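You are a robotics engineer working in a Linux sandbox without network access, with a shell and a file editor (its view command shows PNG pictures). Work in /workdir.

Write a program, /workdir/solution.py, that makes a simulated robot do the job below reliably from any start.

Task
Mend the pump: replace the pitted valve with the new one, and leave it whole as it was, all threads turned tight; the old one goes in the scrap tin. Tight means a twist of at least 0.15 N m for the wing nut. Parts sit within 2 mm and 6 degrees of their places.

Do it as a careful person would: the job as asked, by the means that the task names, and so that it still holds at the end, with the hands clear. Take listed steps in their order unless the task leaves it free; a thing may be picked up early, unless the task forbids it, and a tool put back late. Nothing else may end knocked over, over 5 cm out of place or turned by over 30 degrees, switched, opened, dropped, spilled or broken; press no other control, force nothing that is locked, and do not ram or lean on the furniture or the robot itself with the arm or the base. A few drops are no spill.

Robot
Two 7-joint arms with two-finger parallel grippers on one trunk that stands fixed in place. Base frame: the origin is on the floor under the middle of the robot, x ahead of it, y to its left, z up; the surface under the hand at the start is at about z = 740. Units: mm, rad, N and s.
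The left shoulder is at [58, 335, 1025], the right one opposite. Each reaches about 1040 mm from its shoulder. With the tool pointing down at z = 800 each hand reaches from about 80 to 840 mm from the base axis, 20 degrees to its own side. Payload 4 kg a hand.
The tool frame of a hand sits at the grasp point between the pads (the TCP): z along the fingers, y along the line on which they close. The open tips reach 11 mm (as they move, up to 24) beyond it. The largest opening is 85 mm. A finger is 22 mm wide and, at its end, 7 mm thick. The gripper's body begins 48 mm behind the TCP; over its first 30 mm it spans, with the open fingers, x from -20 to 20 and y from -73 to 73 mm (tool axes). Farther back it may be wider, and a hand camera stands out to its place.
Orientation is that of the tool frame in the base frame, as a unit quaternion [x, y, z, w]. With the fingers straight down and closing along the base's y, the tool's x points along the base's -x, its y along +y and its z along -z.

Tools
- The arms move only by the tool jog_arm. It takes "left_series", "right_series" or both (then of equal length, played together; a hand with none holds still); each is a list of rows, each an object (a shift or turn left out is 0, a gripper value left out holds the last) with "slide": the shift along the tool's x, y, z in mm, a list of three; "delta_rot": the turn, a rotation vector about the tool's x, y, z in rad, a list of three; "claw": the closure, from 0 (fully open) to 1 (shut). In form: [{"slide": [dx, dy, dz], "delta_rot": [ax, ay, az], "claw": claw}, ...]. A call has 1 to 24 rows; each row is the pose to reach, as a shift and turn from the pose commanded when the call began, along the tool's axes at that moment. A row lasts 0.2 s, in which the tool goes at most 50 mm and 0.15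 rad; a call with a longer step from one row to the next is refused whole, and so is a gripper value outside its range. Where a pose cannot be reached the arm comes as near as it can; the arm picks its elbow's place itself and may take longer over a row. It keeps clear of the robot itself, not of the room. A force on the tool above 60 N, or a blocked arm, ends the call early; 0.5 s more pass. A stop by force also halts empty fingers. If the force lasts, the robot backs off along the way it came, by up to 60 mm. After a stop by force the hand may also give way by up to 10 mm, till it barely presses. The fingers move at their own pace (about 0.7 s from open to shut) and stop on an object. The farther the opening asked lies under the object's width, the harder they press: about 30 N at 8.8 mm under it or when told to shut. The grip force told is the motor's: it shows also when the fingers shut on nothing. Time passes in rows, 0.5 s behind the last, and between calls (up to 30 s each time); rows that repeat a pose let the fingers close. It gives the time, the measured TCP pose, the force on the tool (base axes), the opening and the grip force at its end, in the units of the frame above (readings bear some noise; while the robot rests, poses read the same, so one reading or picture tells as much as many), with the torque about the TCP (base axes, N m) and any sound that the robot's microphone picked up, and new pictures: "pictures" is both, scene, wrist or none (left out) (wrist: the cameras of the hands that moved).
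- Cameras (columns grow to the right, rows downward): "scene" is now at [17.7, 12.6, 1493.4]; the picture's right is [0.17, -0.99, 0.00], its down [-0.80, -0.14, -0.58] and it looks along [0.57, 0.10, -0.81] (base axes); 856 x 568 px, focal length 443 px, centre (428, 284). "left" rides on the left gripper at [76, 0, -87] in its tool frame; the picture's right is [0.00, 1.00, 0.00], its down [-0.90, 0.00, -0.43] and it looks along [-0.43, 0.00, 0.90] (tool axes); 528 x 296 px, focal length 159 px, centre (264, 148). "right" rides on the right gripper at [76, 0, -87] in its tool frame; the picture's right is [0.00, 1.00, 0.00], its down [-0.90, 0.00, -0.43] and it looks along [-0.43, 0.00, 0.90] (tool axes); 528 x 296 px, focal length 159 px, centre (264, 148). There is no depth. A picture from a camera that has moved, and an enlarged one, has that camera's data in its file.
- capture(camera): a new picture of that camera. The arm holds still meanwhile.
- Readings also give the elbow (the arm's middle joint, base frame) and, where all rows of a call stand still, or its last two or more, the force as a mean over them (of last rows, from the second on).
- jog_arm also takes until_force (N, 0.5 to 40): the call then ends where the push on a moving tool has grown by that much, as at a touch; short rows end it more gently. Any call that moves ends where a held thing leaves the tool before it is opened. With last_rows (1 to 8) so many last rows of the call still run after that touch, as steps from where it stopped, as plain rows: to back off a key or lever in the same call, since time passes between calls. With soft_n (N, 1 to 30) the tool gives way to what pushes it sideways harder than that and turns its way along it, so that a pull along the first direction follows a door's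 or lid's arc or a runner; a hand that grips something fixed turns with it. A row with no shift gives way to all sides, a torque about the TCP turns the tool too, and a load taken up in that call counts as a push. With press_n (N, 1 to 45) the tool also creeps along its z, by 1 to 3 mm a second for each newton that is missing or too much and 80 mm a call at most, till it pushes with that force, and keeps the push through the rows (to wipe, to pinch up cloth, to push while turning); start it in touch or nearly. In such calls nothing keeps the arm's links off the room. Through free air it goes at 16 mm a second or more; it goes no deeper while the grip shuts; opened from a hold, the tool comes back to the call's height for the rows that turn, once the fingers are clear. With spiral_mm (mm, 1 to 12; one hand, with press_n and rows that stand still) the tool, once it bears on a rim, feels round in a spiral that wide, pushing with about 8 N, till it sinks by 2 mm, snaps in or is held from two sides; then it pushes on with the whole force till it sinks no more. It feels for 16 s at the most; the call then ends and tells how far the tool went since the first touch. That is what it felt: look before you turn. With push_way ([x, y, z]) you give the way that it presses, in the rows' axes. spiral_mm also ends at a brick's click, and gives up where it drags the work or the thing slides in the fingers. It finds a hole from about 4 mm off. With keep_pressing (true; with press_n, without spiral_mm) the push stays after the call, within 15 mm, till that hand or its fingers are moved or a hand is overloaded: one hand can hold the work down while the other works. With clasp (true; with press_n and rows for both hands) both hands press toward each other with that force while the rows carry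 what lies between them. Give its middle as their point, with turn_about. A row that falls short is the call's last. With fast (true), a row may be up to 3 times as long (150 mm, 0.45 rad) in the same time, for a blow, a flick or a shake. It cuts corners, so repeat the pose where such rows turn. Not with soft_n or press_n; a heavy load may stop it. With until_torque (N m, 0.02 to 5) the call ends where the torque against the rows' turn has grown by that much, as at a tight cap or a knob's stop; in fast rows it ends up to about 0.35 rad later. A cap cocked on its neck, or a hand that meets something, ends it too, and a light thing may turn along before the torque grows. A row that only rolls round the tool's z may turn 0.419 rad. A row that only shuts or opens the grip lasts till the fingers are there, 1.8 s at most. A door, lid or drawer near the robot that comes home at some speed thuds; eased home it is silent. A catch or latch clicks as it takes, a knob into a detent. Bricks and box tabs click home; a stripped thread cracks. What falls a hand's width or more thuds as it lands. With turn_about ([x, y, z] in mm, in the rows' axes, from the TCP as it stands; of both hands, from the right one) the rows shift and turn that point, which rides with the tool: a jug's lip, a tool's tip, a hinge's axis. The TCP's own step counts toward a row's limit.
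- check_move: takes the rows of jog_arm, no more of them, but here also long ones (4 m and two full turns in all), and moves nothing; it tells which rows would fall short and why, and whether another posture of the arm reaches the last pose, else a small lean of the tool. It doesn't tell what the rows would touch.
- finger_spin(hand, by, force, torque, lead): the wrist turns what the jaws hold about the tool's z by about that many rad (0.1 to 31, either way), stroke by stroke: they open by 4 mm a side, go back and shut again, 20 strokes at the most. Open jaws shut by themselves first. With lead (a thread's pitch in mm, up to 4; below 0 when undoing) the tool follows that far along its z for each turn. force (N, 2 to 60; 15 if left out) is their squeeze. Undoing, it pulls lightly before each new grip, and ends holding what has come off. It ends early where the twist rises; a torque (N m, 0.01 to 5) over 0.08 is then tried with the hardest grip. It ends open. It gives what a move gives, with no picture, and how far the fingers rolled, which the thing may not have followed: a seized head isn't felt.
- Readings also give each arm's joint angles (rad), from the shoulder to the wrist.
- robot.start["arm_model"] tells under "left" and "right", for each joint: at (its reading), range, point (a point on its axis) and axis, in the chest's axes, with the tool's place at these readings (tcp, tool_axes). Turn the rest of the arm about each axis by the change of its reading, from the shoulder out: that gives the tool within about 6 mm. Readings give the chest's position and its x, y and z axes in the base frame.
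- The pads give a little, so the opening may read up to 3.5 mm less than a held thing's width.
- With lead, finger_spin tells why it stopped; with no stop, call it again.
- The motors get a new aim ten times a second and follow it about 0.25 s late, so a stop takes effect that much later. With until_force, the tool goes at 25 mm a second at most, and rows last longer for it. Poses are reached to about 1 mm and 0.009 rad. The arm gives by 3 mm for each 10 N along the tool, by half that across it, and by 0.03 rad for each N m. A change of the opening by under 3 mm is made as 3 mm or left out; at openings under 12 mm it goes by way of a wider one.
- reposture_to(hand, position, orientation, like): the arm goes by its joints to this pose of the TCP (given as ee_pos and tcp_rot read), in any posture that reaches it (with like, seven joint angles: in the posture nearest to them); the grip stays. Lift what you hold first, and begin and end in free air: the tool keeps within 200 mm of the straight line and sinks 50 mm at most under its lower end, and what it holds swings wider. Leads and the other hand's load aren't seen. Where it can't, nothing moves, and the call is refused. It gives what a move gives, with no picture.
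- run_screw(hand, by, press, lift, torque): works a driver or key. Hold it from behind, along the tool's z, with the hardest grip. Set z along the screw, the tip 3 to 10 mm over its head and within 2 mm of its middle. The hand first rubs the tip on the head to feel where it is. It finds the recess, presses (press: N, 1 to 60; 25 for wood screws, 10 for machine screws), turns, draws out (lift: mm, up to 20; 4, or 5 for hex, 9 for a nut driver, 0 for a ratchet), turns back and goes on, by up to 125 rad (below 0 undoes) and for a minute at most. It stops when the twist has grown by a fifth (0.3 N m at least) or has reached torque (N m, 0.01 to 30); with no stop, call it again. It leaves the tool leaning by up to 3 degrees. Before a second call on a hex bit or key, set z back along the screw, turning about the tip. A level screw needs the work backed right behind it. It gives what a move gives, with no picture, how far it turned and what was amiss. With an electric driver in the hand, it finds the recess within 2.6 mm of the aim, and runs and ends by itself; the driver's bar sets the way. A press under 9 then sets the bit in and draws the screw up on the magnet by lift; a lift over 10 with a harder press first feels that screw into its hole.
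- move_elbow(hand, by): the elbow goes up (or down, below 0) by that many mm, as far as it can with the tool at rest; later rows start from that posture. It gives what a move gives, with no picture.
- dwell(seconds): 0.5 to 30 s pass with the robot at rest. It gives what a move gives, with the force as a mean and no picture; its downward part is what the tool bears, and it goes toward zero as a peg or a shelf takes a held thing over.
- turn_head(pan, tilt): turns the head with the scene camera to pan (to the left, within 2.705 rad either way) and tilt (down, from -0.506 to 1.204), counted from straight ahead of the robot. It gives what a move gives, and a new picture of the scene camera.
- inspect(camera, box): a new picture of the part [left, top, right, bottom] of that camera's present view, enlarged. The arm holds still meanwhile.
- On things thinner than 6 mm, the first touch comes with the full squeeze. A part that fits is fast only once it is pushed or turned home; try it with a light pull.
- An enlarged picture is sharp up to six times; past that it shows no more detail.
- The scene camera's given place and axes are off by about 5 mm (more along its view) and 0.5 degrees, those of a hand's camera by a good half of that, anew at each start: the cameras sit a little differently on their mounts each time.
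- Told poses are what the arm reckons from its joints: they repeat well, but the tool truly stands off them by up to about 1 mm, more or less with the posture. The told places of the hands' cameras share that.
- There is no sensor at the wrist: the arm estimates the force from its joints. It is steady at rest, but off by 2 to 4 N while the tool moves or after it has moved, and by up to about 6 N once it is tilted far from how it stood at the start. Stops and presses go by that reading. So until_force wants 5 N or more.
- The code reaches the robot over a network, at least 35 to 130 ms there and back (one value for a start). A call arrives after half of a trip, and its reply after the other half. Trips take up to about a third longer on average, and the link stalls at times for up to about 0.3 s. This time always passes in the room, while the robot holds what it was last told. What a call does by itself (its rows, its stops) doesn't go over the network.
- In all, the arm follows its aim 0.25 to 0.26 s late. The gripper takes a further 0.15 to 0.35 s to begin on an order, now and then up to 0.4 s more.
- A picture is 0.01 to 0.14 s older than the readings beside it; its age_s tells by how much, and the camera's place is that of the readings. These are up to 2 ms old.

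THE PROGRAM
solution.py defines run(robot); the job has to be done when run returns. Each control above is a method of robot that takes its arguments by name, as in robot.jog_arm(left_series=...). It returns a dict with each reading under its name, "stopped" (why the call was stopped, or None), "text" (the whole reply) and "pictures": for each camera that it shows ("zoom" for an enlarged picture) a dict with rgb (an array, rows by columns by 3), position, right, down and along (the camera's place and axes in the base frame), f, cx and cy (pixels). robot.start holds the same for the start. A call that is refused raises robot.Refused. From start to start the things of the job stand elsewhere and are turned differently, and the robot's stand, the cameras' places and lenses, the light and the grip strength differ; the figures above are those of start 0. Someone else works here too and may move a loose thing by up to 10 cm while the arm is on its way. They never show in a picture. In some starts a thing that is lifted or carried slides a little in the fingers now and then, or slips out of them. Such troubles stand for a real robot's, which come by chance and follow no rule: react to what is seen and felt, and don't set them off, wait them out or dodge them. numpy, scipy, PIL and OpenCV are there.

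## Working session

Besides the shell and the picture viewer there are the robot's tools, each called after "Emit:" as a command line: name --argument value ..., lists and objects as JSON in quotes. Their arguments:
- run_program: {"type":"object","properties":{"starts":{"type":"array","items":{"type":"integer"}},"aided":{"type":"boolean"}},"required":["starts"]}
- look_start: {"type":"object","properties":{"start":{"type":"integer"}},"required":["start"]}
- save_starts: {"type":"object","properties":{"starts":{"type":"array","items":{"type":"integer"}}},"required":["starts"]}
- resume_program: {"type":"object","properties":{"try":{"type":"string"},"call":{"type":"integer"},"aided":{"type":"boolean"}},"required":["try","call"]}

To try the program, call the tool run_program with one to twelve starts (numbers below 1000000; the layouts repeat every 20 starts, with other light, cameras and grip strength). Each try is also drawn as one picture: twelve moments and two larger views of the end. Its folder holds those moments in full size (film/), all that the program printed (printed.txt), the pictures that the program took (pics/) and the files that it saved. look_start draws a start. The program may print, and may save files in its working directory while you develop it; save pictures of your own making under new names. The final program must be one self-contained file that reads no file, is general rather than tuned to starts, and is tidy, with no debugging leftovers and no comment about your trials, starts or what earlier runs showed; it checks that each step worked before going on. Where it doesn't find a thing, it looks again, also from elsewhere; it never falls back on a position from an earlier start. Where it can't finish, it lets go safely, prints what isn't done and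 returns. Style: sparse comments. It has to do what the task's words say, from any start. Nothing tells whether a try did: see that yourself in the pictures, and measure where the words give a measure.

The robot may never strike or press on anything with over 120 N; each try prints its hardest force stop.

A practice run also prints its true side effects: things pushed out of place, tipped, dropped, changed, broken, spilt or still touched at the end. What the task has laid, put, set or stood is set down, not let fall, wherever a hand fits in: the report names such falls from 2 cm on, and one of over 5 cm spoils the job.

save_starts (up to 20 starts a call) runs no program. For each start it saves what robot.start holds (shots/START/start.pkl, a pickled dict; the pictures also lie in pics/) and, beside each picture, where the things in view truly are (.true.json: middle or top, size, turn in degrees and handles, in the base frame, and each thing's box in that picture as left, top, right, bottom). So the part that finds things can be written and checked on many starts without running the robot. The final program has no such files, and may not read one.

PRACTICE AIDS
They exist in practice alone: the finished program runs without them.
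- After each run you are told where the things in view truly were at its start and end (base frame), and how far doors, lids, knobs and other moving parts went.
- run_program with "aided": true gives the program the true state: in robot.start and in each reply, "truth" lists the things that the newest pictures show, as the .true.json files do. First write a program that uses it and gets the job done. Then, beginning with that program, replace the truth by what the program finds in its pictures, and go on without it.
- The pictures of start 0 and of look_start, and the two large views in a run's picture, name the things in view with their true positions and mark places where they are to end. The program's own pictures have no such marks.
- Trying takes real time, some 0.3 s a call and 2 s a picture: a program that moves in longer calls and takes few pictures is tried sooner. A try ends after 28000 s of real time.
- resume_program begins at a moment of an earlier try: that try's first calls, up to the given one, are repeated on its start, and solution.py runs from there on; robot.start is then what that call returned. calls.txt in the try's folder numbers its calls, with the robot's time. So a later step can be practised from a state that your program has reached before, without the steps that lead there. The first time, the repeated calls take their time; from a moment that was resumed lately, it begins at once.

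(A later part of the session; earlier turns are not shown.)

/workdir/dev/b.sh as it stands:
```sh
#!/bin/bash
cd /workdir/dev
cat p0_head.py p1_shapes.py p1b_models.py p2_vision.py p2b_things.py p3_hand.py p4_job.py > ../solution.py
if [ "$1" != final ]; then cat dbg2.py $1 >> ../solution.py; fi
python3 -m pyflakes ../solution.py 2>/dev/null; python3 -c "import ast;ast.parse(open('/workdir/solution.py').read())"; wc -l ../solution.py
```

```bash
cd /workdir; cat dev/p2_vision.py dev/p2b_things.py; cat dev/dbg2.py dev/x4.py; cat dev/w.py
```

```text
# ---------------------------------------------------------------- fitting shapes to pictures

FAINT = 0.9


def camera_of(picture):
    axes = np.column_stack([picture[k] for k in ('right', 'down', 'along')])
    return pose(picture['position'], Rotation.from_matrix(axes).as_rotvec())


class Shot:
    """A picture with its camera, and the bodies known to stand in the way."""

    def __init__(self, picture, camera, screens=()):
        self.rgb = np.ascontiguousarray(picture['rgb'])
        self.f, self.centre = picture['f'], np.array([picture['cx'], picture['cy']]) - 0.5
        self.camera, self.screens = camera, list(screens)
        self.size = np.array(self.rgb.shape[1::-1])
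        self.lab = cv2.cvtColor(self.rgb.astype(np.float32) / 255, cv2.COLOR_RGB2Lab)
        r, g, b = np.log(cv2.GaussianBlur(self.rgb, (0, 0), 0.8) + np.float32(8)).transpose(2, 0, 1)
        self.hues = r - g, g - b, np.exp((r + g + b) / 3)
        self.fields = {}

    @property
    def eye(self):
        return self.camera[:3, 3]

    def project(self, points):
        P = apply(inv(self.camera), points)
        return self.centre + self.f * P[..., :2] / np.maximum(P[..., 2:], 1)

    def on_level(self, pixels, z):
        xy = (np.asarray(pixels, float) - self.centre) / self.f
        ray = np.concatenate([xy, np.ones_like(xy[..., :1])], -1) @ self.camera[:3, :3].T
        return self.eye + ray * (z - self.eye[2]) / ray[..., 2:]

    def sample(self, image, points):
        uv = self.project(points).astype(np.float32).reshape(-1, np.shape(points)[-2], 2)
        return cv2.remap(image.astype(np.float32), uv, None, cv2.INTER_LINEAR).reshape(np.shape(points)[:-1])

    def scale(self, point):
        """Pixels for each mm at this point."""
        return self.f / max(apply(inv(self.camera), point)[2], 1)

    def tensor(self, blur):
        """Colour gradient as (doubled-angle vector, energy)."""
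        if blur not in self.fields:
            lab = cv2.GaussianBlur(self.lab, (0, 0), blur)
            gx, gy = (cv2.Sobel(lab, cv2.CV_32F, *d, scale=blur / 8) for d in ((1, 0), (0, 1)))
            xx, yy, xy = (gx * gx).sum(2), (gy * gy).sum(2), (gx * gy).sum(2)
            self.fields[blur] = np.dstack([xx - yy, 2 * xy, xx + yy])
        return self.fields[blur]

    def busy(self):
        """From 0 on plain surfaces to 1 on edges."""
        energy = self.tensor(1.0)[..., 2]
        return energy / (energy + (3 * FAINT) ** 2)

    def outline(self, body, M, others=(), spacing=5.0):
        """Visible edge points of the body at M: in space, in the picture, and their normals there."""
        body = placed(body, M)
        step = spacing / self.scale(M[:3, 3])
        found = [(shape.edges(apply(inv(L), self.eye), step), L) for shape, L in body]
        P = np.vstack([apply(L, e[:, :3]) for e, L in found])
        T = np.vstack([e[:, 3:] @ L[:3, :3].T for e, L in found])
        uv = self.project(P)
        along = self.project(P + 0.1 * T) - uv
        keep = (uv > 3).all(1) & (uv < self.size - 4).all(1)
        keep &= np.linalg.norm(along, axis=1) > 0.03 * self.scale(M[:3, 3])
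        keep[keep] = ~hidden(P[keep], self.eye, body, -0.15)
        keep[keep] = ~hidden(P[keep], self.eye, self.screens + list(others), 0.8)
        return P[keep], uv[keep], unit(along[keep]) @ [[0, 1], [-1, 0]]

    def edges_near(self, uv, normals, span):
        """For each point, the offset along its normal to the likeliest edge, and that edge's clarity."""
        offsets = np.arange(-span - 1, span + 1.01, 0.5)
        at = (uv[:, None] + offsets[:, None] * normals[:, None]).astype(np.float32)
        t = cv2.remap(self.tensor(1.0), at[..., 0], at[..., 1], cv2.INTER_LINEAR)
        across = (t[..., :2] * doubled(normals)[:, None]).sum(2)
        height = np.sqrt(np.maximum(across + t[..., 2], 0) / 2)
        peak = (height[:, 1:-1] >= height[:, :-2]) & (height[:, 1:-1] > height[:, 2:])
        clarity = (across / (t[..., 2] + FAINT ** 2))[:, 1:-1]
        merit = peak * np.maximum(clarity, 0) * height[:, 1:-1] ** 0.3 * np.exp(-(offsets[1:-1] / span) ** 2)
        rows, k = np.arange(len(uv)), merit.argmax(1)
        a, b, c = (height[rows, k + i] for i in range(3))
        fine = np.clip(0.25 * (a - c) / np.minimum(a - 2 * b + c, -1e-6), -0.25, 0.25)
        return offsets[k + 1] + fine, np.maximum(clarity[rows, k], 0) * (merit[rows, k] > 0)


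def doubled(normals):
    return np.column_stack([normals[:, 0] ** 2 - normals[:, 1] ** 2, 2 * normals[:, 0] * normals[:, 1]])


def agreement(body, M, shot, others=()):
    """Share of the body's visible edges that the picture bears out."""
    _, uv, normals = shot.outline(body, M, others)
    if len(uv) < 15:
        return 0.0
    offset, clarity = shot.edges_near(uv, normals, 2.5)
    return float((clarity * np.exp(-(offset / 2) ** 2)).mean())


def refine(body, M, shot, frame, slack, others=(), spans=(8, 5, 3, 2)):
    """Draws the body onto the picture's edges. slack: its play along and about the frame's axes."""
    slack, x, back = np.maximum(np.array(slack, float), 1e-5), np.zeros(6), inv(frame)

    def moved(x):
        return frame @ pose(x[:3], x[3:]) @ back

    for span in spans:
        P, uv, normals = shot.outline(body, moved(x) @ M, others)
        if len(P) < 8:
            break
        offset, clarity = shot.edges_near(uv, normals, span)
        P = apply(inv(moved(x)), P)
        J = np.column_stack([((shot.project(apply(moved(x + d), P)) - uv) * normals).sum(1) / d.sum()
                             for d in np.diag([1e-2] * 3 + [1e-4] * 3)])
        change = np.zeros(6)
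        for _ in range(4):
            w = 0.2 * clarity ** 2 / (1 + ((J @ change - offset) / (0.4 * span)) ** 2)
            change = np.linalg.solve(J.T * w @ J + np.diag(slack ** -2), J.T * w @ offset - x / slack ** 2)
        x = x + change
    return moved(x) @ M


def search(body, guesses, shot, radius, others=(), keep=3, weight=1.0):
    """Slides each guessed pose over its level by up to radius; gives the best matches."""
    scale = shot.scale(guesses[0][:3, 3])
    cell = max(1, int(round(max(0.6, radius / 28) * scale)))
    t = shot.tensor(max(1.0, 0.6 * cell))
    field = cv2.resize(weight * t[..., :2] / (t[..., 2:] + (1.5 * FAINT) ** 2), None, fx=1 / cell, fy=1 / cell,
                       interpolation=cv2.INTER_AREA)
    n = int(radius * scale / cell) + 1
    field = np.pad(cv2.GaussianBlur(field, (0, 0), 0.7), ((n, n + 1), (n, n + 1), (0, 0)))
    windows = np.lib.stride_tricks.sliding_window_view(field, (2 * n + 1, 2 * n + 1), axis=(0, 1))
    found = []
    for M in guesses:
        P, uv, normals = shot.outline(body, M, others, spacing=3.0 * cell)
        if len(P) < 12:
            continue
        u, v = ((uv + 0.5) / cell).astype(int).T
        score = np.einsum('nc,ncij->ij', doubled(normals).astype(np.float32), windows[v, u]) / (len(P) + 10)
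        dv, du = np.unravel_index(score.argmax(), score.shape)
        middle = P.mean(0)
        goal = shot.on_level(shot.project(middle) + cell * np.array([du - n, dv - n]), middle[2])
        found.append((score.max(), pose(goal - middle) @ M))
    return [M for _, M in sorted(found, key=lambda f: -f[0])[:keep]]


# ---------------------------------------------------------------- finding things

# Tints are tests on log(red / green), log(green / blue) and brightness.
def brass(rg, gb, light):
    return gb > 0.6


def copper(rg, gb, light):
    return (rg > 0.25) & (gb > 0.28)


def teal(rg, gb, light):
    return rg < -0.2


def blue(rg, gb, light):
    return gb < -0.1


def black(rg, gb, light):
    return (light < 115) & (abs(rg) < 0.14) & (abs(gb) < 0.18)


def cloud(body):
    return np.vstack([apply(L, shape.edges(np.array(eye), 4.0)[:, :3])
                      for shape, L in body for eye in ((900, 0, 0), (0, 900, 0))])


class Thing:
    """period: the turn after which it looks the same, 0 if round. lies: (tilt, roll) of the ways it lies toppled.
    share: how much of it shows its tint. rise: how far it may stand off the board's level."""

    def __init__(self, name, body, tint, period=0.0, lies=(), share=0.2, rise=8):
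        self.name, self.body, self.tint, self.period, self.share, self.rise = name, body, tint, period, share, rise
        self.rests = [HERE] + [pitch(np.radians(a)) @ spin(np.radians(b)) for a, b in lies]
        self.points = self.focus = cloud(body)
        self.middle = np.array([0, 0, self.points[:, 2].max() / 2])
        self.size = np.linalg.norm(self.points - self.middle, axis=1).max()
        self.pose = None

    @property
    def centre(self):
        return apply(self.pose, self.middle)

    def resting(self, turn, floor):
        """The pose with this turn that stands on the given point."""
        return pose(floor - np.append(apply(turn, self.middle)[:2], apply(turn, self.points)[:, 2].min())) @ turn

    def guesses(self, rest, floor):
        period = self.period if rest is HERE else 2 * PI
        step = np.clip(5 / self.size, 0.12, 0.22)
        return [self.resting(spin(a) @ rest, floor) for a in np.arange(0, period + 1e-6, step)]

    def tinted(self, uv, shot):
        """Share of the tint within an outline, and in a band round it."""
        inside = np.zeros(shot.rgb.shape[:2], np.uint8)
        hull = cv2.convexHull(uv.astype(np.int32))
        cv2.polylines(inside, [hull], True, 1, int(0.4 * np.ptp(uv, axis=0).max()) + 2)
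        cv2.fillConvexPoly(inside, hull, 2)
        return [self.tint(*(hue[inside == k] for hue in shot.hues)).sum() / max((inside == k).sum(), 1) for k in (2, 1)]

    def score(self, M, shot, others):
        _, uv, _ = shot.outline(self.body, M, others)
        if len(uv) < 15:
            return 0.0
        length = 5 * len(uv) / shot.scale(M[:3, 3])
        support = min(self.tinted(uv, shot)[0] / self.share, length / (4 * self.size), 1)
        return agreement(self.body, M, shot, others) * support

    def fit(self, M, shot, others, slack):
        spans = [span for span in (12, 8, 5) if span < 4 * shot.scale(M[:3, 3])] + [4, 3, 2]
        M = refine(self.body, M, shot, pose(apply(M, self.middle)), slack, others, spans)
        return self.score(M, shot, others), M

    def follow(self, shot, radius, others, slack):
        """Best score and pose near the one that it had."""
        return best([self.fit(M, shot, others, slack)
                     for M in [self.pose] + search(self.body, [self.pose], shot, radius, others)])

    def match(self, shot, floor, radius, others):
        """Best score and pose near a point on the floor, however the thing lies."""
        scale = shot.scale(floor)
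        near_tint = cv2.dilate(self.tint(*shot.hues).astype(np.float32), np.ones((int(5 * scale) | 1,) * 2))
        weight = 1.0 if self.share < 0.1 else 0.3 + 0.7 * near_tint[..., None]
        levels = (0, -13) if self.rise > 5 and scale * self.size ** 2 > 2 * np.linalg.norm(shot.eye - floor) else (0,)
        fits = [(0.0, HERE)]
        for rest in self.rests:
            sway = 0 if rest is HERE else 0.2
            guesses = [M for z in levels for M in self.guesses(rest, shot.on_level(shot.project(floor), floor[2] + z))]
            fits += [self.fit(M, shot, others, (8, 8, self.rise, sway, sway, 0.2))
                     for M in search(self.body, guesses, shot, radius, others, 3, weight)]
        return best(fits)

    def sightings(self, shot, near, others, most=12):
        """Places anywhere in the picture where the thing may be, the likeliest first."""
        scale = shot.scale(near)
        tinted = cv2.dilate(self.tint(*shot.hues).astype(np.float32), np.ones((3, 3)))
        interest = cv2.GaussianBlur(tinted * shot.busy(), (0, 0), 0.4 * self.size * scale)
        window = np.ones((int(self.size * scale) | 1,) * 2)
        v, u = np.nonzero((interest >= cv2.dilate(interest, window)) & (interest > 0.02))
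        seeds = shot.on_level(np.column_stack([u, v]), near[2] + self.middle[2])
        seeds = seeds[~hidden(seeds, shot.eye, shot.screens + list(others), 1.0)]
        seeds = sorted(seeds - self.middle, key=lambda seed: gap(seed, near))[:most]
        found = [self.match(shot, seed, 0.7 * self.size, others) for seed in seeds]

        def doubt(fit):
            score, M = fit
            return gap(M[:3, 3], near) / 2000 + 0.6 * self.tinted(shot.outline(self.body, M, others)[1], shot)[1] - score

        return sorted((fit for fit in found if fit[0] > 0.3), key=doubt)


# height: of the TCP over the foot of an upright part, or of the pads' hold along the axis of one that lies.
Grasp = namedtuple('Grasp', 'height width opening')


class Part(Thing):
    """seat: its pose in the pump."""

    def __init__(self, name, body, tint, seat, grasp, side=None, period=0.0, lies=()):
        super().__init__(name, body, tint, period, lies)
        self.seat, self.seated, self.undone = seat, True, 0.0
        self.grasp, self.side = Grasp(*grasp), Grasp(*(side or grasp))

    @property
    def lying(self):
        return len(self.rests) > 1 and tilt(self.pose) > 0.7


def best(fits):
    return max(fits, key=lambda fit: fit[0])


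CELL = 4


def free_floor(shot, middle):
    """Points of a grid on the board's level, and how far the bare board stretches round each."""
    x, y = np.mgrid[-260:261:CELL, -340:341:CELL]
    grid = np.dstack([x, y, 0 * x]) + middle
    rg, gb, light = (shot.sample(hue, grid) for hue in shot.hues)
    bare = (rg > -0.03) & (rg < 0.3) & (gb > 0.12) & (gb < 0.55) & (light > 80)
    if bare.any():
        bare &= (rg < np.median(rg[bare]) + 0.1) & (abs(gb - np.median(gb[bare]) - 0.03) < 0.17)
    bare &= shot.sample(shot.busy(), grid) < 0.6
    _, patches, stats, _ = cv2.connectedComponentsWithStats((~bare).astype(np.uint8))
    bare |= stats[patches, cv2.CC_STAT_AREA] < 4
    return grid, CELL * cv2.distanceTransform(np.pad(bare, 1).astype(np.uint8), cv2.DIST_L2, 5)[1:-1, 1:-1]


def room_for(points, room):
    """The least room under an outline that is laid on each point of the grid."""
    footprint = np.zeros((121, 121), np.uint8)
    cv2.fillConvexPoly(footprint, cv2.convexHull(np.round(points[:, 1::-1] / CELL + 60).astype(np.int32)), 1)
    return cv2.erode(room, footprint)




# ---- debugging hooks (not part of the final program)
import pickle, time, traceback, builtins
np.set_printoptions(suppress=True, precision=1, linewidth=220)
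_log = open('log.txt', 'w', buffering=1)
D = dict(depth=0, calls=0, t=0.0, truth=None, job=None)
SHOTS = []
def log(*a): builtins.print('%4d %6.1f' % (D['calls'], D['t']), ' ' * D['depth'], *a, file=_log)
def print(*a):
    log('PRINT', *a); builtins.print('[%d]' % D['calls'], *a)
def brief(x):
    if isinstance(x, Hand): return x.side
    if isinstance(x, Thing): return x.name
    if isinstance(x, float): return '%.2f' % x
    if isinstance(x, np.ndarray) and x.shape == (4, 4): return '%s h%.2f t%.1f' % (x[:3, 3], heading(x[:3, 0] if tilt(x) < .3 else x[:3, 2]), np.degrees(tilt(x)))
    if isinstance(x, (list, tuple)): return '(' + ' '.join(brief(v) for v in x) + ')'
    if callable(x): return x.__name__
    return str(x)
def traced(cls, names):
    for name in names.split():
        if not hasattr(cls, name): continue
        def make(f, name):
            def g(self, *a, **k):
                log(name, *[brief(x) for x in a], *['%s=%s' % (n, brief(v)) for n, v in k.items()])
                D['depth'] += 1
                try:
                    r = f(self, *a, **k)
                    if r is not None and not isinstance(r, Hand): log('->', brief(r))
                    return r
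                finally: D['depth'] -= 1
            g.__name__ = name
            return g
        setattr(cls, name, make(getattr(cls, name), name))
class Spy:
    def __init__(s, robot): s.r, s.start, s.Refused = robot, robot.start, robot.Refused
    def __getattr__(s, name):
        def call(**k):
            r = getattr(s.r, name)(**k)
            D['calls'] += 1
            if name != 'check_move': pass
            else: log('check_move', r['text'][:200])
            D['t'] = r.get('time', D['t'])
            if r.get('truth') is not None and r.get('pictures'): D['truth'] = r['truth']
            for side in ('left', 'right'):
                if name == 'jog_arm' and side + '_series' in k or k.get('hand') == side:
                    R = Rotation.from_quat(r[side + '_tcp_rot']).as_matrix()
                    snd = [l for l in r['text'].split('\n') if 'sound' in l or 'heard' in l or 'out of reach' in l or 'short' in l]
                    log('.', side[0], len(k.get(side + '_series', ())) or name, np.array(r[side + '_ee_pos']), 'y%.2f' % (heading(R[:, 1]) - PI / 2), 'w', r[side + '_gripper_width'], 'F', r[side + '_force'], 'M', r[side + '_moment'][2], 'q', ' '.join('%.1f' % q for q in r[side + '_joint angles']), 'e%d' % r[side + '_elbow'][2], str(r['stopped'] or '')[:130], *snd)
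            return r
        return call
def keep(tag, shot, fits=(), **kw):
    ok, jpg = cv2.imencode('.png', shot.rgb)
    SHOTS.append(dict(tag=tag, call=D['calls'], png=jpg, f=shot.f, centre=shot.centre, camera=shot.camera, truth=D['truth'], fits=list(fits), **kw))
_look = Hand.look
def look(self, *a, **k):
    shot = _look(self, *a, **k)
    keep(self.side, shot, at=self.at, w=self.width, held=(self.part.name, self.hold.copy()) if self.part else None)
    shot.rec = SHOTS[-1]
    return shot
Hand.look = look
_over = Job.overview
def overview(self, *a, **k):
    shot = _over(self, *a, **k); keep('scene', shot); shot.rec = SHOTS[-1]
    return shot
Job.overview = overview
def true_near(thing, M):
    if not D['truth']: return ''
    key = {'scrap tin': 'pump tin', 'pump': 'feed pump'}.get(thing.name, thing.name.replace('left ', '').replace('right ', ''))
    c = apply(M, (30, 0, 62) if thing.name == 'pump' else thing.middle)
    T = [t for t in D['truth'] if t['name'] == key]
    if not T: return 'no truth'
    t = min(T, key=lambda t: gap(t.get('centre', t.get('top')), c))
    return 'err %s tyaw %s ttilt %s' % (c - t.get('centre', t.get('top')), t.get('yaw'), t.get('tilt'))
def fitted(name):
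    f = getattr(Thing, name)
    def g(self, shot, *a, **k):
        D['depth'] += 100; t0 = time.process_time()
        try: r = f(self, shot, *a, **k)
        finally: D['depth'] -= 100
        if D['depth'] < 100:
            for s, M in (r[:4] if name == 'sightings' else [r]):
                log('*', name, self.name, '%.2f' % s, brief(M), true_near(self, M), 'cpu %.1f' % (time.process_time() - t0))
                if hasattr(shot, 'rec'): shot.rec['fits'].append((self.name, s, M))
            if hasattr(shot, 'rec'): shot.rec['known'] = [(t.name, t.pose, getattr(t, 'seated', None)) for t in D['job'].parts + [D['job'].pump, D['job'].tin]]
        return r
    setattr(Thing, name, g)
for n in ('follow', 'match', 'sightings'): fitted(n)
_hold = Hand.check_hold
def check_hold(self):
    was = self.hold.copy(); r = _hold(self); M = self.at @ self.hold
    shot = Shot(dict(rgb=cv2.imdecode(SHOTS[-1]['png'], 1), f=SHOTS[-1]['f'], cx=SHOTS[-1]['centre'][0] + .5, cy=SHOTS[-1]['centre'][1] + .5), SHOTS[-1]['camera'], placed(pads(self.width) + knuckles(self.width), self.at))
    s = agreement(self.part.body, M, shot)
    log('* hold', self.part.name, r, '%.2f' % s, was[:3, 3], '->', self.hold[:3, 3], 'pitch %.1f' % np.degrees(np.arctan2(self.hold[0, 2], -self.hold[2, 2])), true_near(self.part, M))
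    SHOTS[-1]['fits'].append((self.part.name, s, M))
    return r
Hand.check_hold = check_hold
traced(Job, 'survey see scan visit take close_on free_spot set_down release lay_aside bring scrap line_up put_in grip_nut comes_off unscrew start_thread snug screw_on recover stand_up put_on_board inspect_pump')
traced(Hand, 'reposture')
_run = run
def run(robot):
    _init = Job.__init__
    def init(self, r): _init(self, r); D['job'] = self
    Job.__init__ = init
    try: (globals().get('experiment') or _run)(Spy(robot))
    except Exception: log(traceback.format_exc()); builtins.print(traceback.format_exc()[-700:])
    finally: pickle.dump(SHOTS, open('shots.pkl', 'wb'))
def experiment(robot):
    job = Job(robot)
    job.attempt(job.survey)
    job.visit(job.new)
# python3 dev/w.py COLS run:call,call run:call ... -> pics/t.png
exec(open('/workdir/dev/m1.py').read())
ims, lab = [], []
for a in sys.argv[2:]:
    d, calls = a.split(':'); S = load(d)
    for c in calls.split(','):
        raw = c.endswith('r'); c = int(c.rstrip('r'))
        s = min(S, key=lambda s: abs(s['call'] - c))
        ims.append(draw(s['make'](), [] if raw else [(BODY[n], M) for n, _, M in s['fits']])); lab.append('%s %d %s' % (d, s['call'], ' '.join('%.2f' % f[1] for f in s['fits'])))
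tile(ims, int(sys.argv[1]), '/workdir/pics/t.png', labels=lab, w=1800 // int(sys.argv[1]))
```

```bash
cd /workdir; dev/b.sh x4.py
```

```text
1384 ../solution.py
```

Emit:
run_program --starts '[6,7,16]' --aided true

```text
start 6: the program ran to its end; ended at 95 s after 61 calls; force stops 0; side effects: none; picture: runs/024_start6/film.png
truly, at the start (base frame, mm): new valve middle [619.0, 282.0, 754.0], turned 70.0 degrees; air vessel middle [515.0, 0.0, 838.0], turned -90.0 degrees; clamp bar middle [515.0, 0.0, 864.0], turned -90.0 degrees; wing nut middle [515.0, 40.0, 879.0], turned -90.0 degrees; wing nut middle [515.0, -40.0, 879.0], turned -90.0 degrees; pump tin top [580.0, -175.0, 759.0], turned -90.0 degrees; safety valve middle [455.0, 315.0, 769.0], turned -90.0 degrees; grease cup middle [375.0, 315.0, 758.0], turned -90.0 degrees; engine lamp middle [453.0, 385.0, 773.0], turned -90.0 degrees; grease cup middle [375.0, 385.0, 758.0], turned -90.0 degrees; scrap tin middle [580.0, -175.0, 766.0], turned -90.0 degrees; whistle middle [455.0, 450.0, 777.0], turned -90.0 degrees; engine lamp middle [373.0, 450.0, 773.0], turned -90.0 degrees; feed pump middle [545.0, 0.0, 817.0], turned -90.0 degrees; carrying block middle [570.0, 395.0, 752.0], turned -90.0 degrees
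truly, at the end (base frame, mm): new valve middle [471.0, 92.0, 773.0], turned 100.0 degrees; air vessel middle [515.0, 0.0, 838.0], turned -90.0 degrees; clamp bar middle [515.0, 0.0, 864.0], turned -90.0 degrees; wing nut middle [515.0, 40.0, 879.0], turned -90.0 degrees; wing nut middle [515.0, -40.0, 879.0], turned -90.0 degrees; pump tin top [580.0, -175.0, 759.0], turned -90.0 degrees; feed pump middle [545.0, 0.0, 817.0], turned -90.0 degrees; pump kit board middle [510.0, 0.0, 758.0], turned -90.0 degrees; wooden tray middle [470.0, -420.0, 754.0], turned -90.0 degrees; safety valve middle [455.0, 315.0, 769.0], turned -90.0 degrees; grease cup middle [375.0, 315.0, 758.0], turned -90.0 degrees; scrap tin middle [580.0, -175.0, 766.0], turned -90.0 degrees; engine lamp middle [453.0, 385.0, 773.0], turned -90.0 degrees; duster middle [723.0, -410.0, 753.0], its own corners [[613.0, -308.0, 745.0], [623.0, -522.0, 741.0], [830.0, -538.0, 741.0], [834.0, -285.0, 741.0]], 37% lying open; grease cup middle [375.0, 385.0, 758.0], turned -90.0 degrees; carrying block middle [570.0, 395.0, 752.0], turned -90.0 degrees

start 7: the program ran to its end; ended at 100 s after 61 calls; force stops 0; side effects: none; picture: runs/024_start7/film.png
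truly, at the start (base frame, mm): new valve middle [553.0, 71.0, 767.0], turned -105.0 degrees; air vessel middle [565.0, -100.0, 838.0], turned -90.0 degrees; clamp bar middle [565.0, -100.0, 864.0], turned -90.0 degrees; wing nut middle [565.0, -60.0, 879.0], turned -90.0 degrees; wing nut middle [565.0, -140.0, 879.0], turned -90.0 degrees; pump tin top [575.0, -239.0, 759.0], turned 7.0 degrees; safety valve middle [505.0, 215.0, 769.0], turned -90.0 degrees; grease cup middle [425.0, 215.0, 758.0], turned -90.0 degrees; engine lamp middle [503.0, 285.0, 773.0], turned -90.0 degrees; grease cup middle [425.0, 285.0, 758.0], turned -90.0 degrees; whistle middle [505.0, 350.0, 777.0], turned -90.0 degrees; feed pump middle [595.0, -100.0, 817.0], turned -90.0 degrees; engine lamp middle [423.0, 350.0, 773.0], turned -90.0 degrees; pump kit board middle [560.0, -100.0, 758.0], turned -90.0 degrees; scrap tin middle [575.0, -239.0, 766.0], turned 7.0 degrees; carrying block middle [620.0, 295.0, 752.0], turned -90.0 degrees
truly, at the end (base frame, mm): new valve middle [481.0, -14.0, 773.0], turned 33.0 degrees; air vessel middle [565.0, -100.0, 838.0], turned -90.0 degrees; clamp bar middle [565.0, -100.0, 864.0], turned -90.0 degrees; wing nut middle [565.0, -60.0, 879.0], turned -90.0 degrees; wing nut middle [565.0, -140.0, 879.0], turned -90.0 degrees; pump tin top [575.0, -239.0, 759.0], turned 6.0 degrees; feed pump middle [595.0, -100.0, 817.0], turned -90.0 degrees; pump kit board middle [560.0, -100.0, 758.0], turned -90.0 degrees; wooden tray middle [520.0, -520.0, 754.0], turned -90.0 degrees; safety valve middle [505.0, 215.0, 769.0], turned -90.0 degrees; grease cup middle [425.0, 215.0, 758.0], turned -90.0 degrees; scrap tin middle [575.0, -239.0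, 766.0], turned 6.0 degrees; engine lamp middle [503.0, 285.0, 773.0], turned -90.0 degrees; grease cup middle [425.0, 285.0, 758.0], turned -90.0 degrees; duster middle [773.0, -510.0, 753.0], its own corners [[663.0, -408.0, 745.0], [672.0, -623.0, 741.0], [880.0, -638.0, 741.0], [884.0, -385.0, 741.0]], 37% lying open; carrying block middle [620.0, 295.0, 752.0], turned -90.0 degrees

start 16: the program ran to its end; ended at 105 s after 60 calls; force stops 0; side effects: none; picture: runs/024_start16/film.png
truly, at the start (base frame, mm): new valve middle [587.0, 134.0, 767.0], turned -92.0 degrees; air vessel middle [465.0, -50.0, 838.0], turned -90.0 degrees; clamp bar middle [465.0, -50.0, 864.0], turned -90.0 degrees; wing nut middle [465.0, -10.0, 879.0], turned -90.0 degrees; wing nut middle [465.0, -90.0, 879.0], turned -90.0 degrees; pump tin top [530.0, -225.0, 759.0], turned -90.0 degrees; scrap tin middle [530.0, -225.0, 766.0], turned -90.0 degrees; feed pump middle [495.0, -50.0, 817.0], turned -90.0 degrees; safety valve middle [405.0, 265.0, 769.0], turned -90.0 degrees; grease cup middle [325.0, 265.0, 758.0], turned -90.0 degrees; pump kit board middle [460.0, -50.0, 758.0], turned -90.0 degrees; engine lamp middle [403.0, 335.0, 773.0], turned -90.0 degrees
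truly, at the end (base frame, mm): new valve middle [465.0, -191.0, 773.0], turned -78.0 degrees; air vessel middle [465.0, -50.0, 838.0], turned -90.0 degrees; clamp bar middle [465.0, -50.0, 864.0], turned -90.0 degrees; wing nut middle [465.0, -10.0, 879.0], turned -90.0 degrees; wing nut middle [465.0, -90.0, 879.0], turned -90.0 degrees; pump tin top [530.0, -225.0, 759.0], turned -90.0 degrees; scrap tin middle [530.0, -225.0, 766.0], turned -90.0 degrees; feed pump middle [495.0, -50.0, 817.0], turned -90.0 degrees; pump kit board middle [460.0, -50.0, 758.0], turned -90.0 degrees; whistle middle [405.0, 400.0, 777.0], turned -90.0 degrees; engine lamp middle [403.0, 335.0, 773.0], turned -90.0 degrees; carrying block middle [520.0, 345.0, 752.0], turned -90.0 degrees; engine lamp middle [323.0, 400.0, 773.0], turned -90.0 degrees; grease cup middle [325.0, 335.0, 758.0], turned -90.0 degrees; safety valve middle [405.0, 265.0, 769.0], turned -90.0 degrees; wooden tray middle [420.0, -470.0, 754.0], turned -90.0 degrees
```

```bash
cd /workdir; cut -c1-210 runs/024_start6/log.txt
```

```text
   0    0.0  survey
   0    0.0   reposture [ 480.  470. 1000.] 0.60
   1    2.0    . l reposture_to [479.8 470.8 999.2] y0.60 w 85.2 F [-1.7, -0.8, -1.2] M 0.04 q -0.4 0.4 -0.1 1.6 0.0 1.2 2.9 e1418 
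   2    2.8   . l 1 [ 480.5  469.1 1001.1] y0.60 w 85.2 F [-1.7, -0.8, -1.2] M 0.01 q -0.4 0.4 -0.1 1.6 0.0 1.2 2.8 e1419 
   3    2.8   reposture [ 480. -470. 1000.] -0.60
   4    6.1    . r reposture_to [ 480.  -470.3 1000.4] y-0.60 w 85.2 F [-0.2, 1.4, 0.9] M 0.16 q -0.4 0.4 -0.1 1.6 0.0 1.2 2.8 e1419 
   5    6.9   . r 1 [ 480.1 -470.1  999.5] y-0.60 w 85.2 F [-0.4, 2.3, 1.6] M 0.11 q -0.4 0.4 -0.1 1.6 0.0 1.2 2.8 e1419 
   6    6.9   visit pump
   7    6.9    * sightings pump 0.68 [523.9  -5.2 753.8] h-0.01 t0.0 no truth cpu 5.8
   8   15.9    . r 12 [523.4  -4.7 938.3] y-1.57 w 44.4 F [-0.4, -0.1, 1.5] M -0.01 q 0.6 0.7 0.0 1.2 -0.0 1.3 1.0 e1347 
   8   15.9    see right pump 15
   9   15.9     * follow pump 0.74 [515.3   0.3 756. ] h-0.00 t0.0 err [0.3 0.2 1. ] tyaw -90.0 ttilt 0 cpu 0.2
   9   15.9     -> True
  10   17.0   . r 1 [523.   -5.  941.6] y-1.57 w 44.4 F [-0.1, -0.3, 0.2] M 0.07 q 0.6 0.7 0.0 1.2 -0.0 1.3 1.0 e1349 
  11   20.1   . r 12 [ 480.1 -470.3  999.6] y-0.60 w 44.4 F [0.1, 1.3, 2.2] M 0.05 q -0.4 0.4 -0.1 1.6 0.0 1.2 2.8 e1418 
  12   20.1   * follow pump 0.72 [521.9  -5.3 756. ] h-0.01 t0.0 no truth cpu 0.3
  12   20.1   * sightings scrap tin 0.61 [ 579.3 -175.   755. ] h1.55 t0.0 err [-0.7  0.   7. ] tyaw -90.0 ttilt None cpu 0.9
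  12   20.1   * sightings scrap tin 0.57 [ 577.3 -174.9  755. ] h1.56 t0.0 err [-2.7  0.1  7. ] tyaw -90.0 ttilt None cpu 0.9
  12   20.1   * sightings new valve 0.54 [612.3 260.8 774.2] h1.58 t116.8 err [-6.8 -5.2 12. ] tyaw 70.0 ttilt 120 cpu 3.9
  12   20.1   * sightings new valve 0.35 [363.9 303.3 755.1] h0.00 t0.0 err [-255.1   21.3   19.1] tyaw 70.0 ttilt 120 cpu 3.9
  12   20.1   * sightings new valve 0.31 [462.4 306.3 762.6] h-3.12 t67.1 err [-173.2   24.    15.6] tyaw 70.0 ttilt 120 cpu 3.9
  12   20.1   * sightings new valve 0.39 [ 611.7 -329.   762.9] h2.14 t68.6 err [ -16.4 -596.8   15.5] tyaw 70.0 ttilt 120 cpu 3.9
  12   20.1   visit new valve
  13   27.4    . l 7 [613.3 276.4 941.6] y0.01 w 44.4 F [-0.5, -2.0, -0.7] M -0.03 q -0.0 0.7 -0.2 1.2 0.1 1.2 2.9 e1353 
  13   27.4    see left new valve 15
  14   27.4     * follow new valve 0.59 [617.1 266.8 769.7] h1.61 t118.4 err [-2.4  0.6  7.2] tyaw 70.0 ttilt 120 cpu 0.1
  14   27.4     * match new valve 0.76 [619.4 267.  762.2] h1.60 t119.8 err [-0.1  0.6 -0.8] tyaw 70.0 ttilt 120 cpu 1.1
  14   27.4     -> True
  14   27.4   take new valve
  14   27.4    visit new valve
  15   29.4     . l 1 [618.8 283.3 940.3] y0.01 w 44.4 F [-1.2, -2.2, -0.2] M 0.0 q -0.0 0.7 -0.2 1.2 0.1 1.2 3.0 e1348 
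  15   29.4     see left new valve 15
  16   29.4      * follow new valve 0.76 [619.4 267.2 762. ] h1.60 t119.9 err [-0.1  0.8 -0.9] tyaw 70.0 ttilt 120 cpu 0.1
  16   29.4      -> True
  16   29.4    close_on left new valve
  17   32.7     . l 13 [619.  280.  941.9] y-4.68 w 41.7 F [-1.8, -0.2, 0.1] M 0.0 q 0.2 0.7 0.2 1.2 -0.1 1.2 1.5 e1352 
  18   34.0     . l 3 [618.7 281.  840.9] y-4.69 w 41.7 F [-2.6, -1.0, -1.1] M 0.01 q 0.2 0.8 0.2 1.4 -0.1 1.0 1.6 e1321 
  18   34.0     see left new valve
  19   34.0      * follow new valve 0.73 [619.5 267.3 762.4] h1.60 t120.2 err [ 0.1  0.8 -0.7] tyaw 70.0 ttilt 120 cpu 0.1
  19   34.0      -> True
  20   34.9     . l 1 [618.7 280.7 841.3] y-4.69 w 41.7 F [-2.5, -0.9, -1.3] M 0.0 q 0.2 0.8 0.2 1.4 -0.1 1.0 1.6 e1321 
  21   38.5     . l 15 [619.7 280.5 771.4] y-4.69 w 41.7 F [-0.9, -1.6, -1.1] M 0.15 q 0.2 0.9 0.1 1.4 -0.1 0.9 1.6 e1289 
  22   40.1     . l 1 [619.6 280.5 771.5] y-4.69 w 25.2 F [-1.0, -1.6, -1.1] M 0.14 q 0.2 0.9 0.1 1.4 -0.1 0.9 1.6 e1289 
  23   41.9    . l 6 [619.5 280.7 796. ] y-4.69 w 25.2 F [-0.9, -1.9, -2.2] M -0.02 q 0.2 0.9 0.1 1.4 -0.1 0.9 1.6 e1300 
  24   43.2    . l 4 [619.2 280.7 941.7] y-4.69 w 25.2 F [-1.3, -1.1, -1.3] M 0.0 q 0.2 0.7 0.2 1.2 -0.1 1.2 1.5 e1352 
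  24   43.2   stand_up left
  24   43.2    free_spot left (0.00 0.39 0.79 1.18 1.57 4.71 5.11) -0.79 [-14.2   0.   24.5] h0.00 t113.3 (left)
  26   43.2     check_move every row is in reach
  26   43.2     -> ([455.3 184.3 756. ] 1.18)
  26   43.2    set_down left [455.3 184.3 756. ] 4.32 upright=False
  27   48.2     . l 21 [456.6 185.6 940.9] y-1.97 w 25.2 F [-1.3, -1.1, -1.9] M -0.13 q 1.0 0.5 0.9 1.8 -0.4 1.1 -1.1 e1399 
  28   49.5     . l 3 [456.1 187.  842. ] y-1.96 w 25.2 F [-1.1, -1.0, -2.0] M -0.02 q 0.9 0.6 0.8 1.9 -0.6 0.8 -1.0 e1364 
  29   49.5     * hold new valve True 0.75 [13.3  0.   9. ] -> [13.1  0.   8.7] pitch -120.6 err [-0.7 -0.2  0.1] tyaw -134.0 ttilt 120
  30   50.4     . l 1 [456.5 186.4 827.3] y-1.96 w 25.2 F [-0.6, -1.2, -1.9] M 0.14 q 0.8 0.6 0.7 1.9 -0.6 0.8 -1.0 e1357 
  31   53.4     . l 12 [456.4 186.2 786.5] y-1.96 w 25.2 F [1.7, -0.6, -0.4] M 0.0 q 0.8 0.7 0.7 1.9 -0.7 0.7 -0.9 e1338 stopped in row 12 (left hand): the force on the tool changed by as much as was asked; the
  31   53.4     release left
  32   54.5      . l 1 [456.4 186.2 786.5] y-1.96 w 42.0 F [1.8, -0.8, -0.8] M 0.0 q 0.8 0.7 0.7 1.9 -0.7 0.7 -0.9 e1338 
  33   55.5      . l 2 [456.  186.2 836.8] y-1.96 w 42.0 F [-0.9, -0.7, 0.1] M 0.03 q 0.8 0.6 0.7 1.9 -0.6 0.8 -1.0 e1363 
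  33   55.5     see left new valve
  34   55.5      * follow new valve 0.71 [462.8 199.7 773.7] h-1.98 t111.8 err [ 0.1  0.4 -0. ] tyaw -137.0 ttilt 111 cpu 0.1
  34   55.5      -> True
  34   55.5     -> True
  35   56.8    . l 3 [455.7 186.1 941.1] y-1.96 w 42.0 F [-1.8, -1.9, -1.7] M -0.05 q 0.9 0.5 0.9 1.8 -0.4 1.1 -1.1 e1399 
  36   58.5    . l move_elbow [456.9 185.5 941. ] y-1.96 w 42.0 F [-1.4, -1.6, -0.6] M 0.05 q 0.7 0.4 0.4 1.8 -0.2 1.0 -1.3 e1412  left hand out of reach, approached as far as the arm can: row 1
  37   63.4    . l 22 [452.2 176.1 941. ] y1.54 w 42.0 F [-0.7, -2.1, 1.2] M 0.03 q 0.2 0.4 -0.2 1.7 0.1 1.0 1.1 e1414 
  38   64.6    . l 3 [451.9 175.2 940.1] y1.16 w 42.0 F [-2.2, -1.2, 0.3] M -0.03 q 0.1 0.4 -0.3 1.7 0.1 1.0 1.5 e1413 
  39   66.5    . l 7 [451.5 174.7 940.7] y1.16 w 42.0 F [-0.8, -1.7, -1.8] M 0.07 q 0.8 0.6 -0.1 1.7 0.8 1.4 0.7 e1371 
  40   67.7    . l 3 [451.  175.1 820.3] y1.16 w 42.0 F [0.0, -2.4, -1.8] M 0.08 q 0.8 0.8 -0.0 1.8 0.8 1.1 0.5 e1310 
  41   69.8    . l 8 [451.5 174.7 781.1] y1.16 w 42.0 F [0.6, -1.9, -3.2] M 0.32 q 0.8 0.9 -0.0 1.8 0.9 1.1 0.4 e1283 
  42   71.7    . l 1 [451.4 174.8 781.3] y1.16 w 25.5 F [0.3, -1.7, -2.9] M 0.32 q 0.8 0.9 -0.0 1.8 0.9 1.1 0.4 e1283 
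  43   73.4    . l 6 [451.7 174.9 806.1] y1.16 w 25.5 F [-0.4, -0.7, -4.0] M 0.03 q 0.8 0.9 -0.0 1.8 0.8 1.1 0.5 e1301 
  44   74.7    . l 4 [451.9 174.8 941.5] y1.16 w 25.5 F [-0.3, -1.4, -2.4] M 0.13 q 0.8 0.6 -0.1 1.7 0.8 1.3 0.7 e1372 
  45   76.7    . l 7 [451.5 174.8 941.4] y1.15 w 25.5 F [-0.8, -1.0, -0.7] M -0.03 q 0.2 0.4 -0.3 1.7 0.1 1.0 1.5 e1414 
  46   76.7    * hold new valve True 0.80 [-14.   -0.   24.8] -> [-14.3  -0.   24.9] pitch 65.9 err [-0.3  0.8 -0.2] tyaw 89.0 ttilt 66
  46   76.7    free_spot left (1.57 1.96 2.36 2.75 3.14 3.53 3.93 4.32 4.71) 1.15 [-14.3  -0.   24.9] h-0.00 t114.1 (left)
  48   76.7     check_move every row is in reach
  48   76.7     -> ([471.3  92.3 756. ] 1.57)
  48   76.7    set_down left [471.3  92.3 756. ] 1.57
  49   78.4     . l 4 [471.6 108.6 940.5] y1.57 w 25.5 F [0.4, -2.0, -1.4] M 0.0 q 0.4 0.5 -0.2 1.6 0.1 1.1 1.0 e1397 
  50   80.8     . l 9 [471.3 108.6 941.5] y1.57 w 25.5 F [-0.9, 0.5, -2.0] M 0.05 q -0.7 0.9 -0.8 1.9 -0.8 0.8 2.3 e1292 
  51   82.0     . l 3 [470.8 109.4 834.2] y1.57 w 25.5 F [-2.2, 1.0, -0.2] M 0.35 q -0.6 1.2 -0.7 1.9 -0.8 0.6 2.5 e1199 
  52   82.0     * hold new valve True 0.81 [-14.3  -0.   24.9] -> [-14.4   0.   25. ] pitch 66.0 err [-0.2  0.4 -0.2] tyaw 100.0 ttilt 1
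  53   83.0     . l 1 [471.  109.5 819.5] y1.57 w 25.5 F [-2.0, -0.4, -0.9] M 0.08 q -0.6 1.2 -0.7 1.9 -0.8 0.6 2.5 e1184 
  54   86.2     . l 13 [471.3 109.4 778.5] y1.57 w 25.5 F [-1.4, 0.0, 0.3] M 0.17 q -0.6 1.3 -0.7 1.9 -0.8 0.6 2.6 e1143 stopped in row 13 (left hand): the force on the tool changed by as much as was asked; the
  54   86.2     release left
  55   87.4      . l 1 [471.2 109.3 778.4] y1.57 w 42.3 F [-1.6, -0.2, -0.4] M 0.17 q -0.6 1.3 -0.7 1.9 -0.8 0.6 2.6 e1143 
  56   88.3      . l 2 [470.7 110.1 828.5] y1.57 w 42.3 F [-1.0, 0.6, -1.5] M -0.03 q -0.7 1.2 -0.8 1.9 -0.8 0.6 2.5 e1191 
  56   88.3     see left new valve
  57   88.3      * follow new valve 0.78 [470.9  92.5 754.8] h-1.65 t0.2 err [-0.1  0.5 -0.2] tyaw 100.0 ttilt 0 cpu 0.1
  57   88.3      -> True
  57   88.3     -> True
  58   89.7    . l 3 [470.9 110.  941.1] y1.57 w 42.3 F [-3.1, 0.0, -1.8] M 0.31 q -0.7 0.9 -0.8 1.9 -0.8 0.8 2.3 e1293 
  59   92.2    . l 9 [471.4 110.2 941. ] y-4.71 w 42.3 F [-1.3, -1.6, -0.5] M 0.07 q 0.3 0.5 -0.2 1.6 0.1 1.1 1.0 e1398 
  59   92.2  visit new valve
  60   95.3   . l 13 [471.5  92.3 941.1] y0.00 w 42.3 F [-2.0, -1.3, -0.6] M -0.04 q 0.1 0.6 -0.6 1.6 0.3 1.1 2.3 e1382 
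  60   95.3   see left new valve 15
  61   95.3    * follow new valve 0.76 [471.2  92.5 754.6] h-1.65 t0.2 err [ 0.3  0.5 -0.4] tyaw 100.0 ttilt 0 cpu 0.1
  61   95.3    -> True
```

View /workdir/runs/024_start6/film.png

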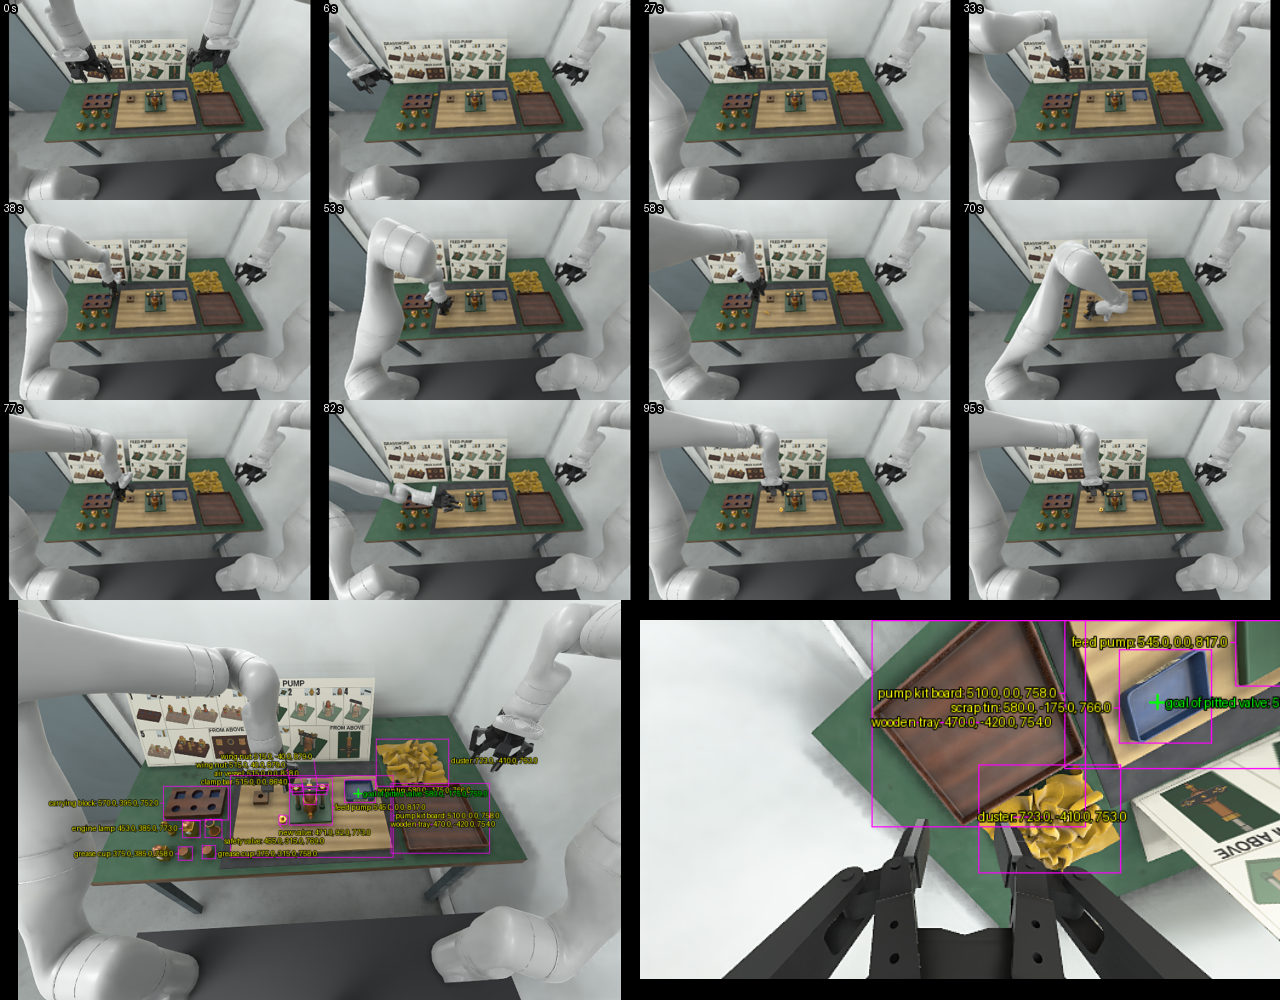

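```bash
cd /workdir; dev/b.sh
```

```text
1380 ../solution.py
```

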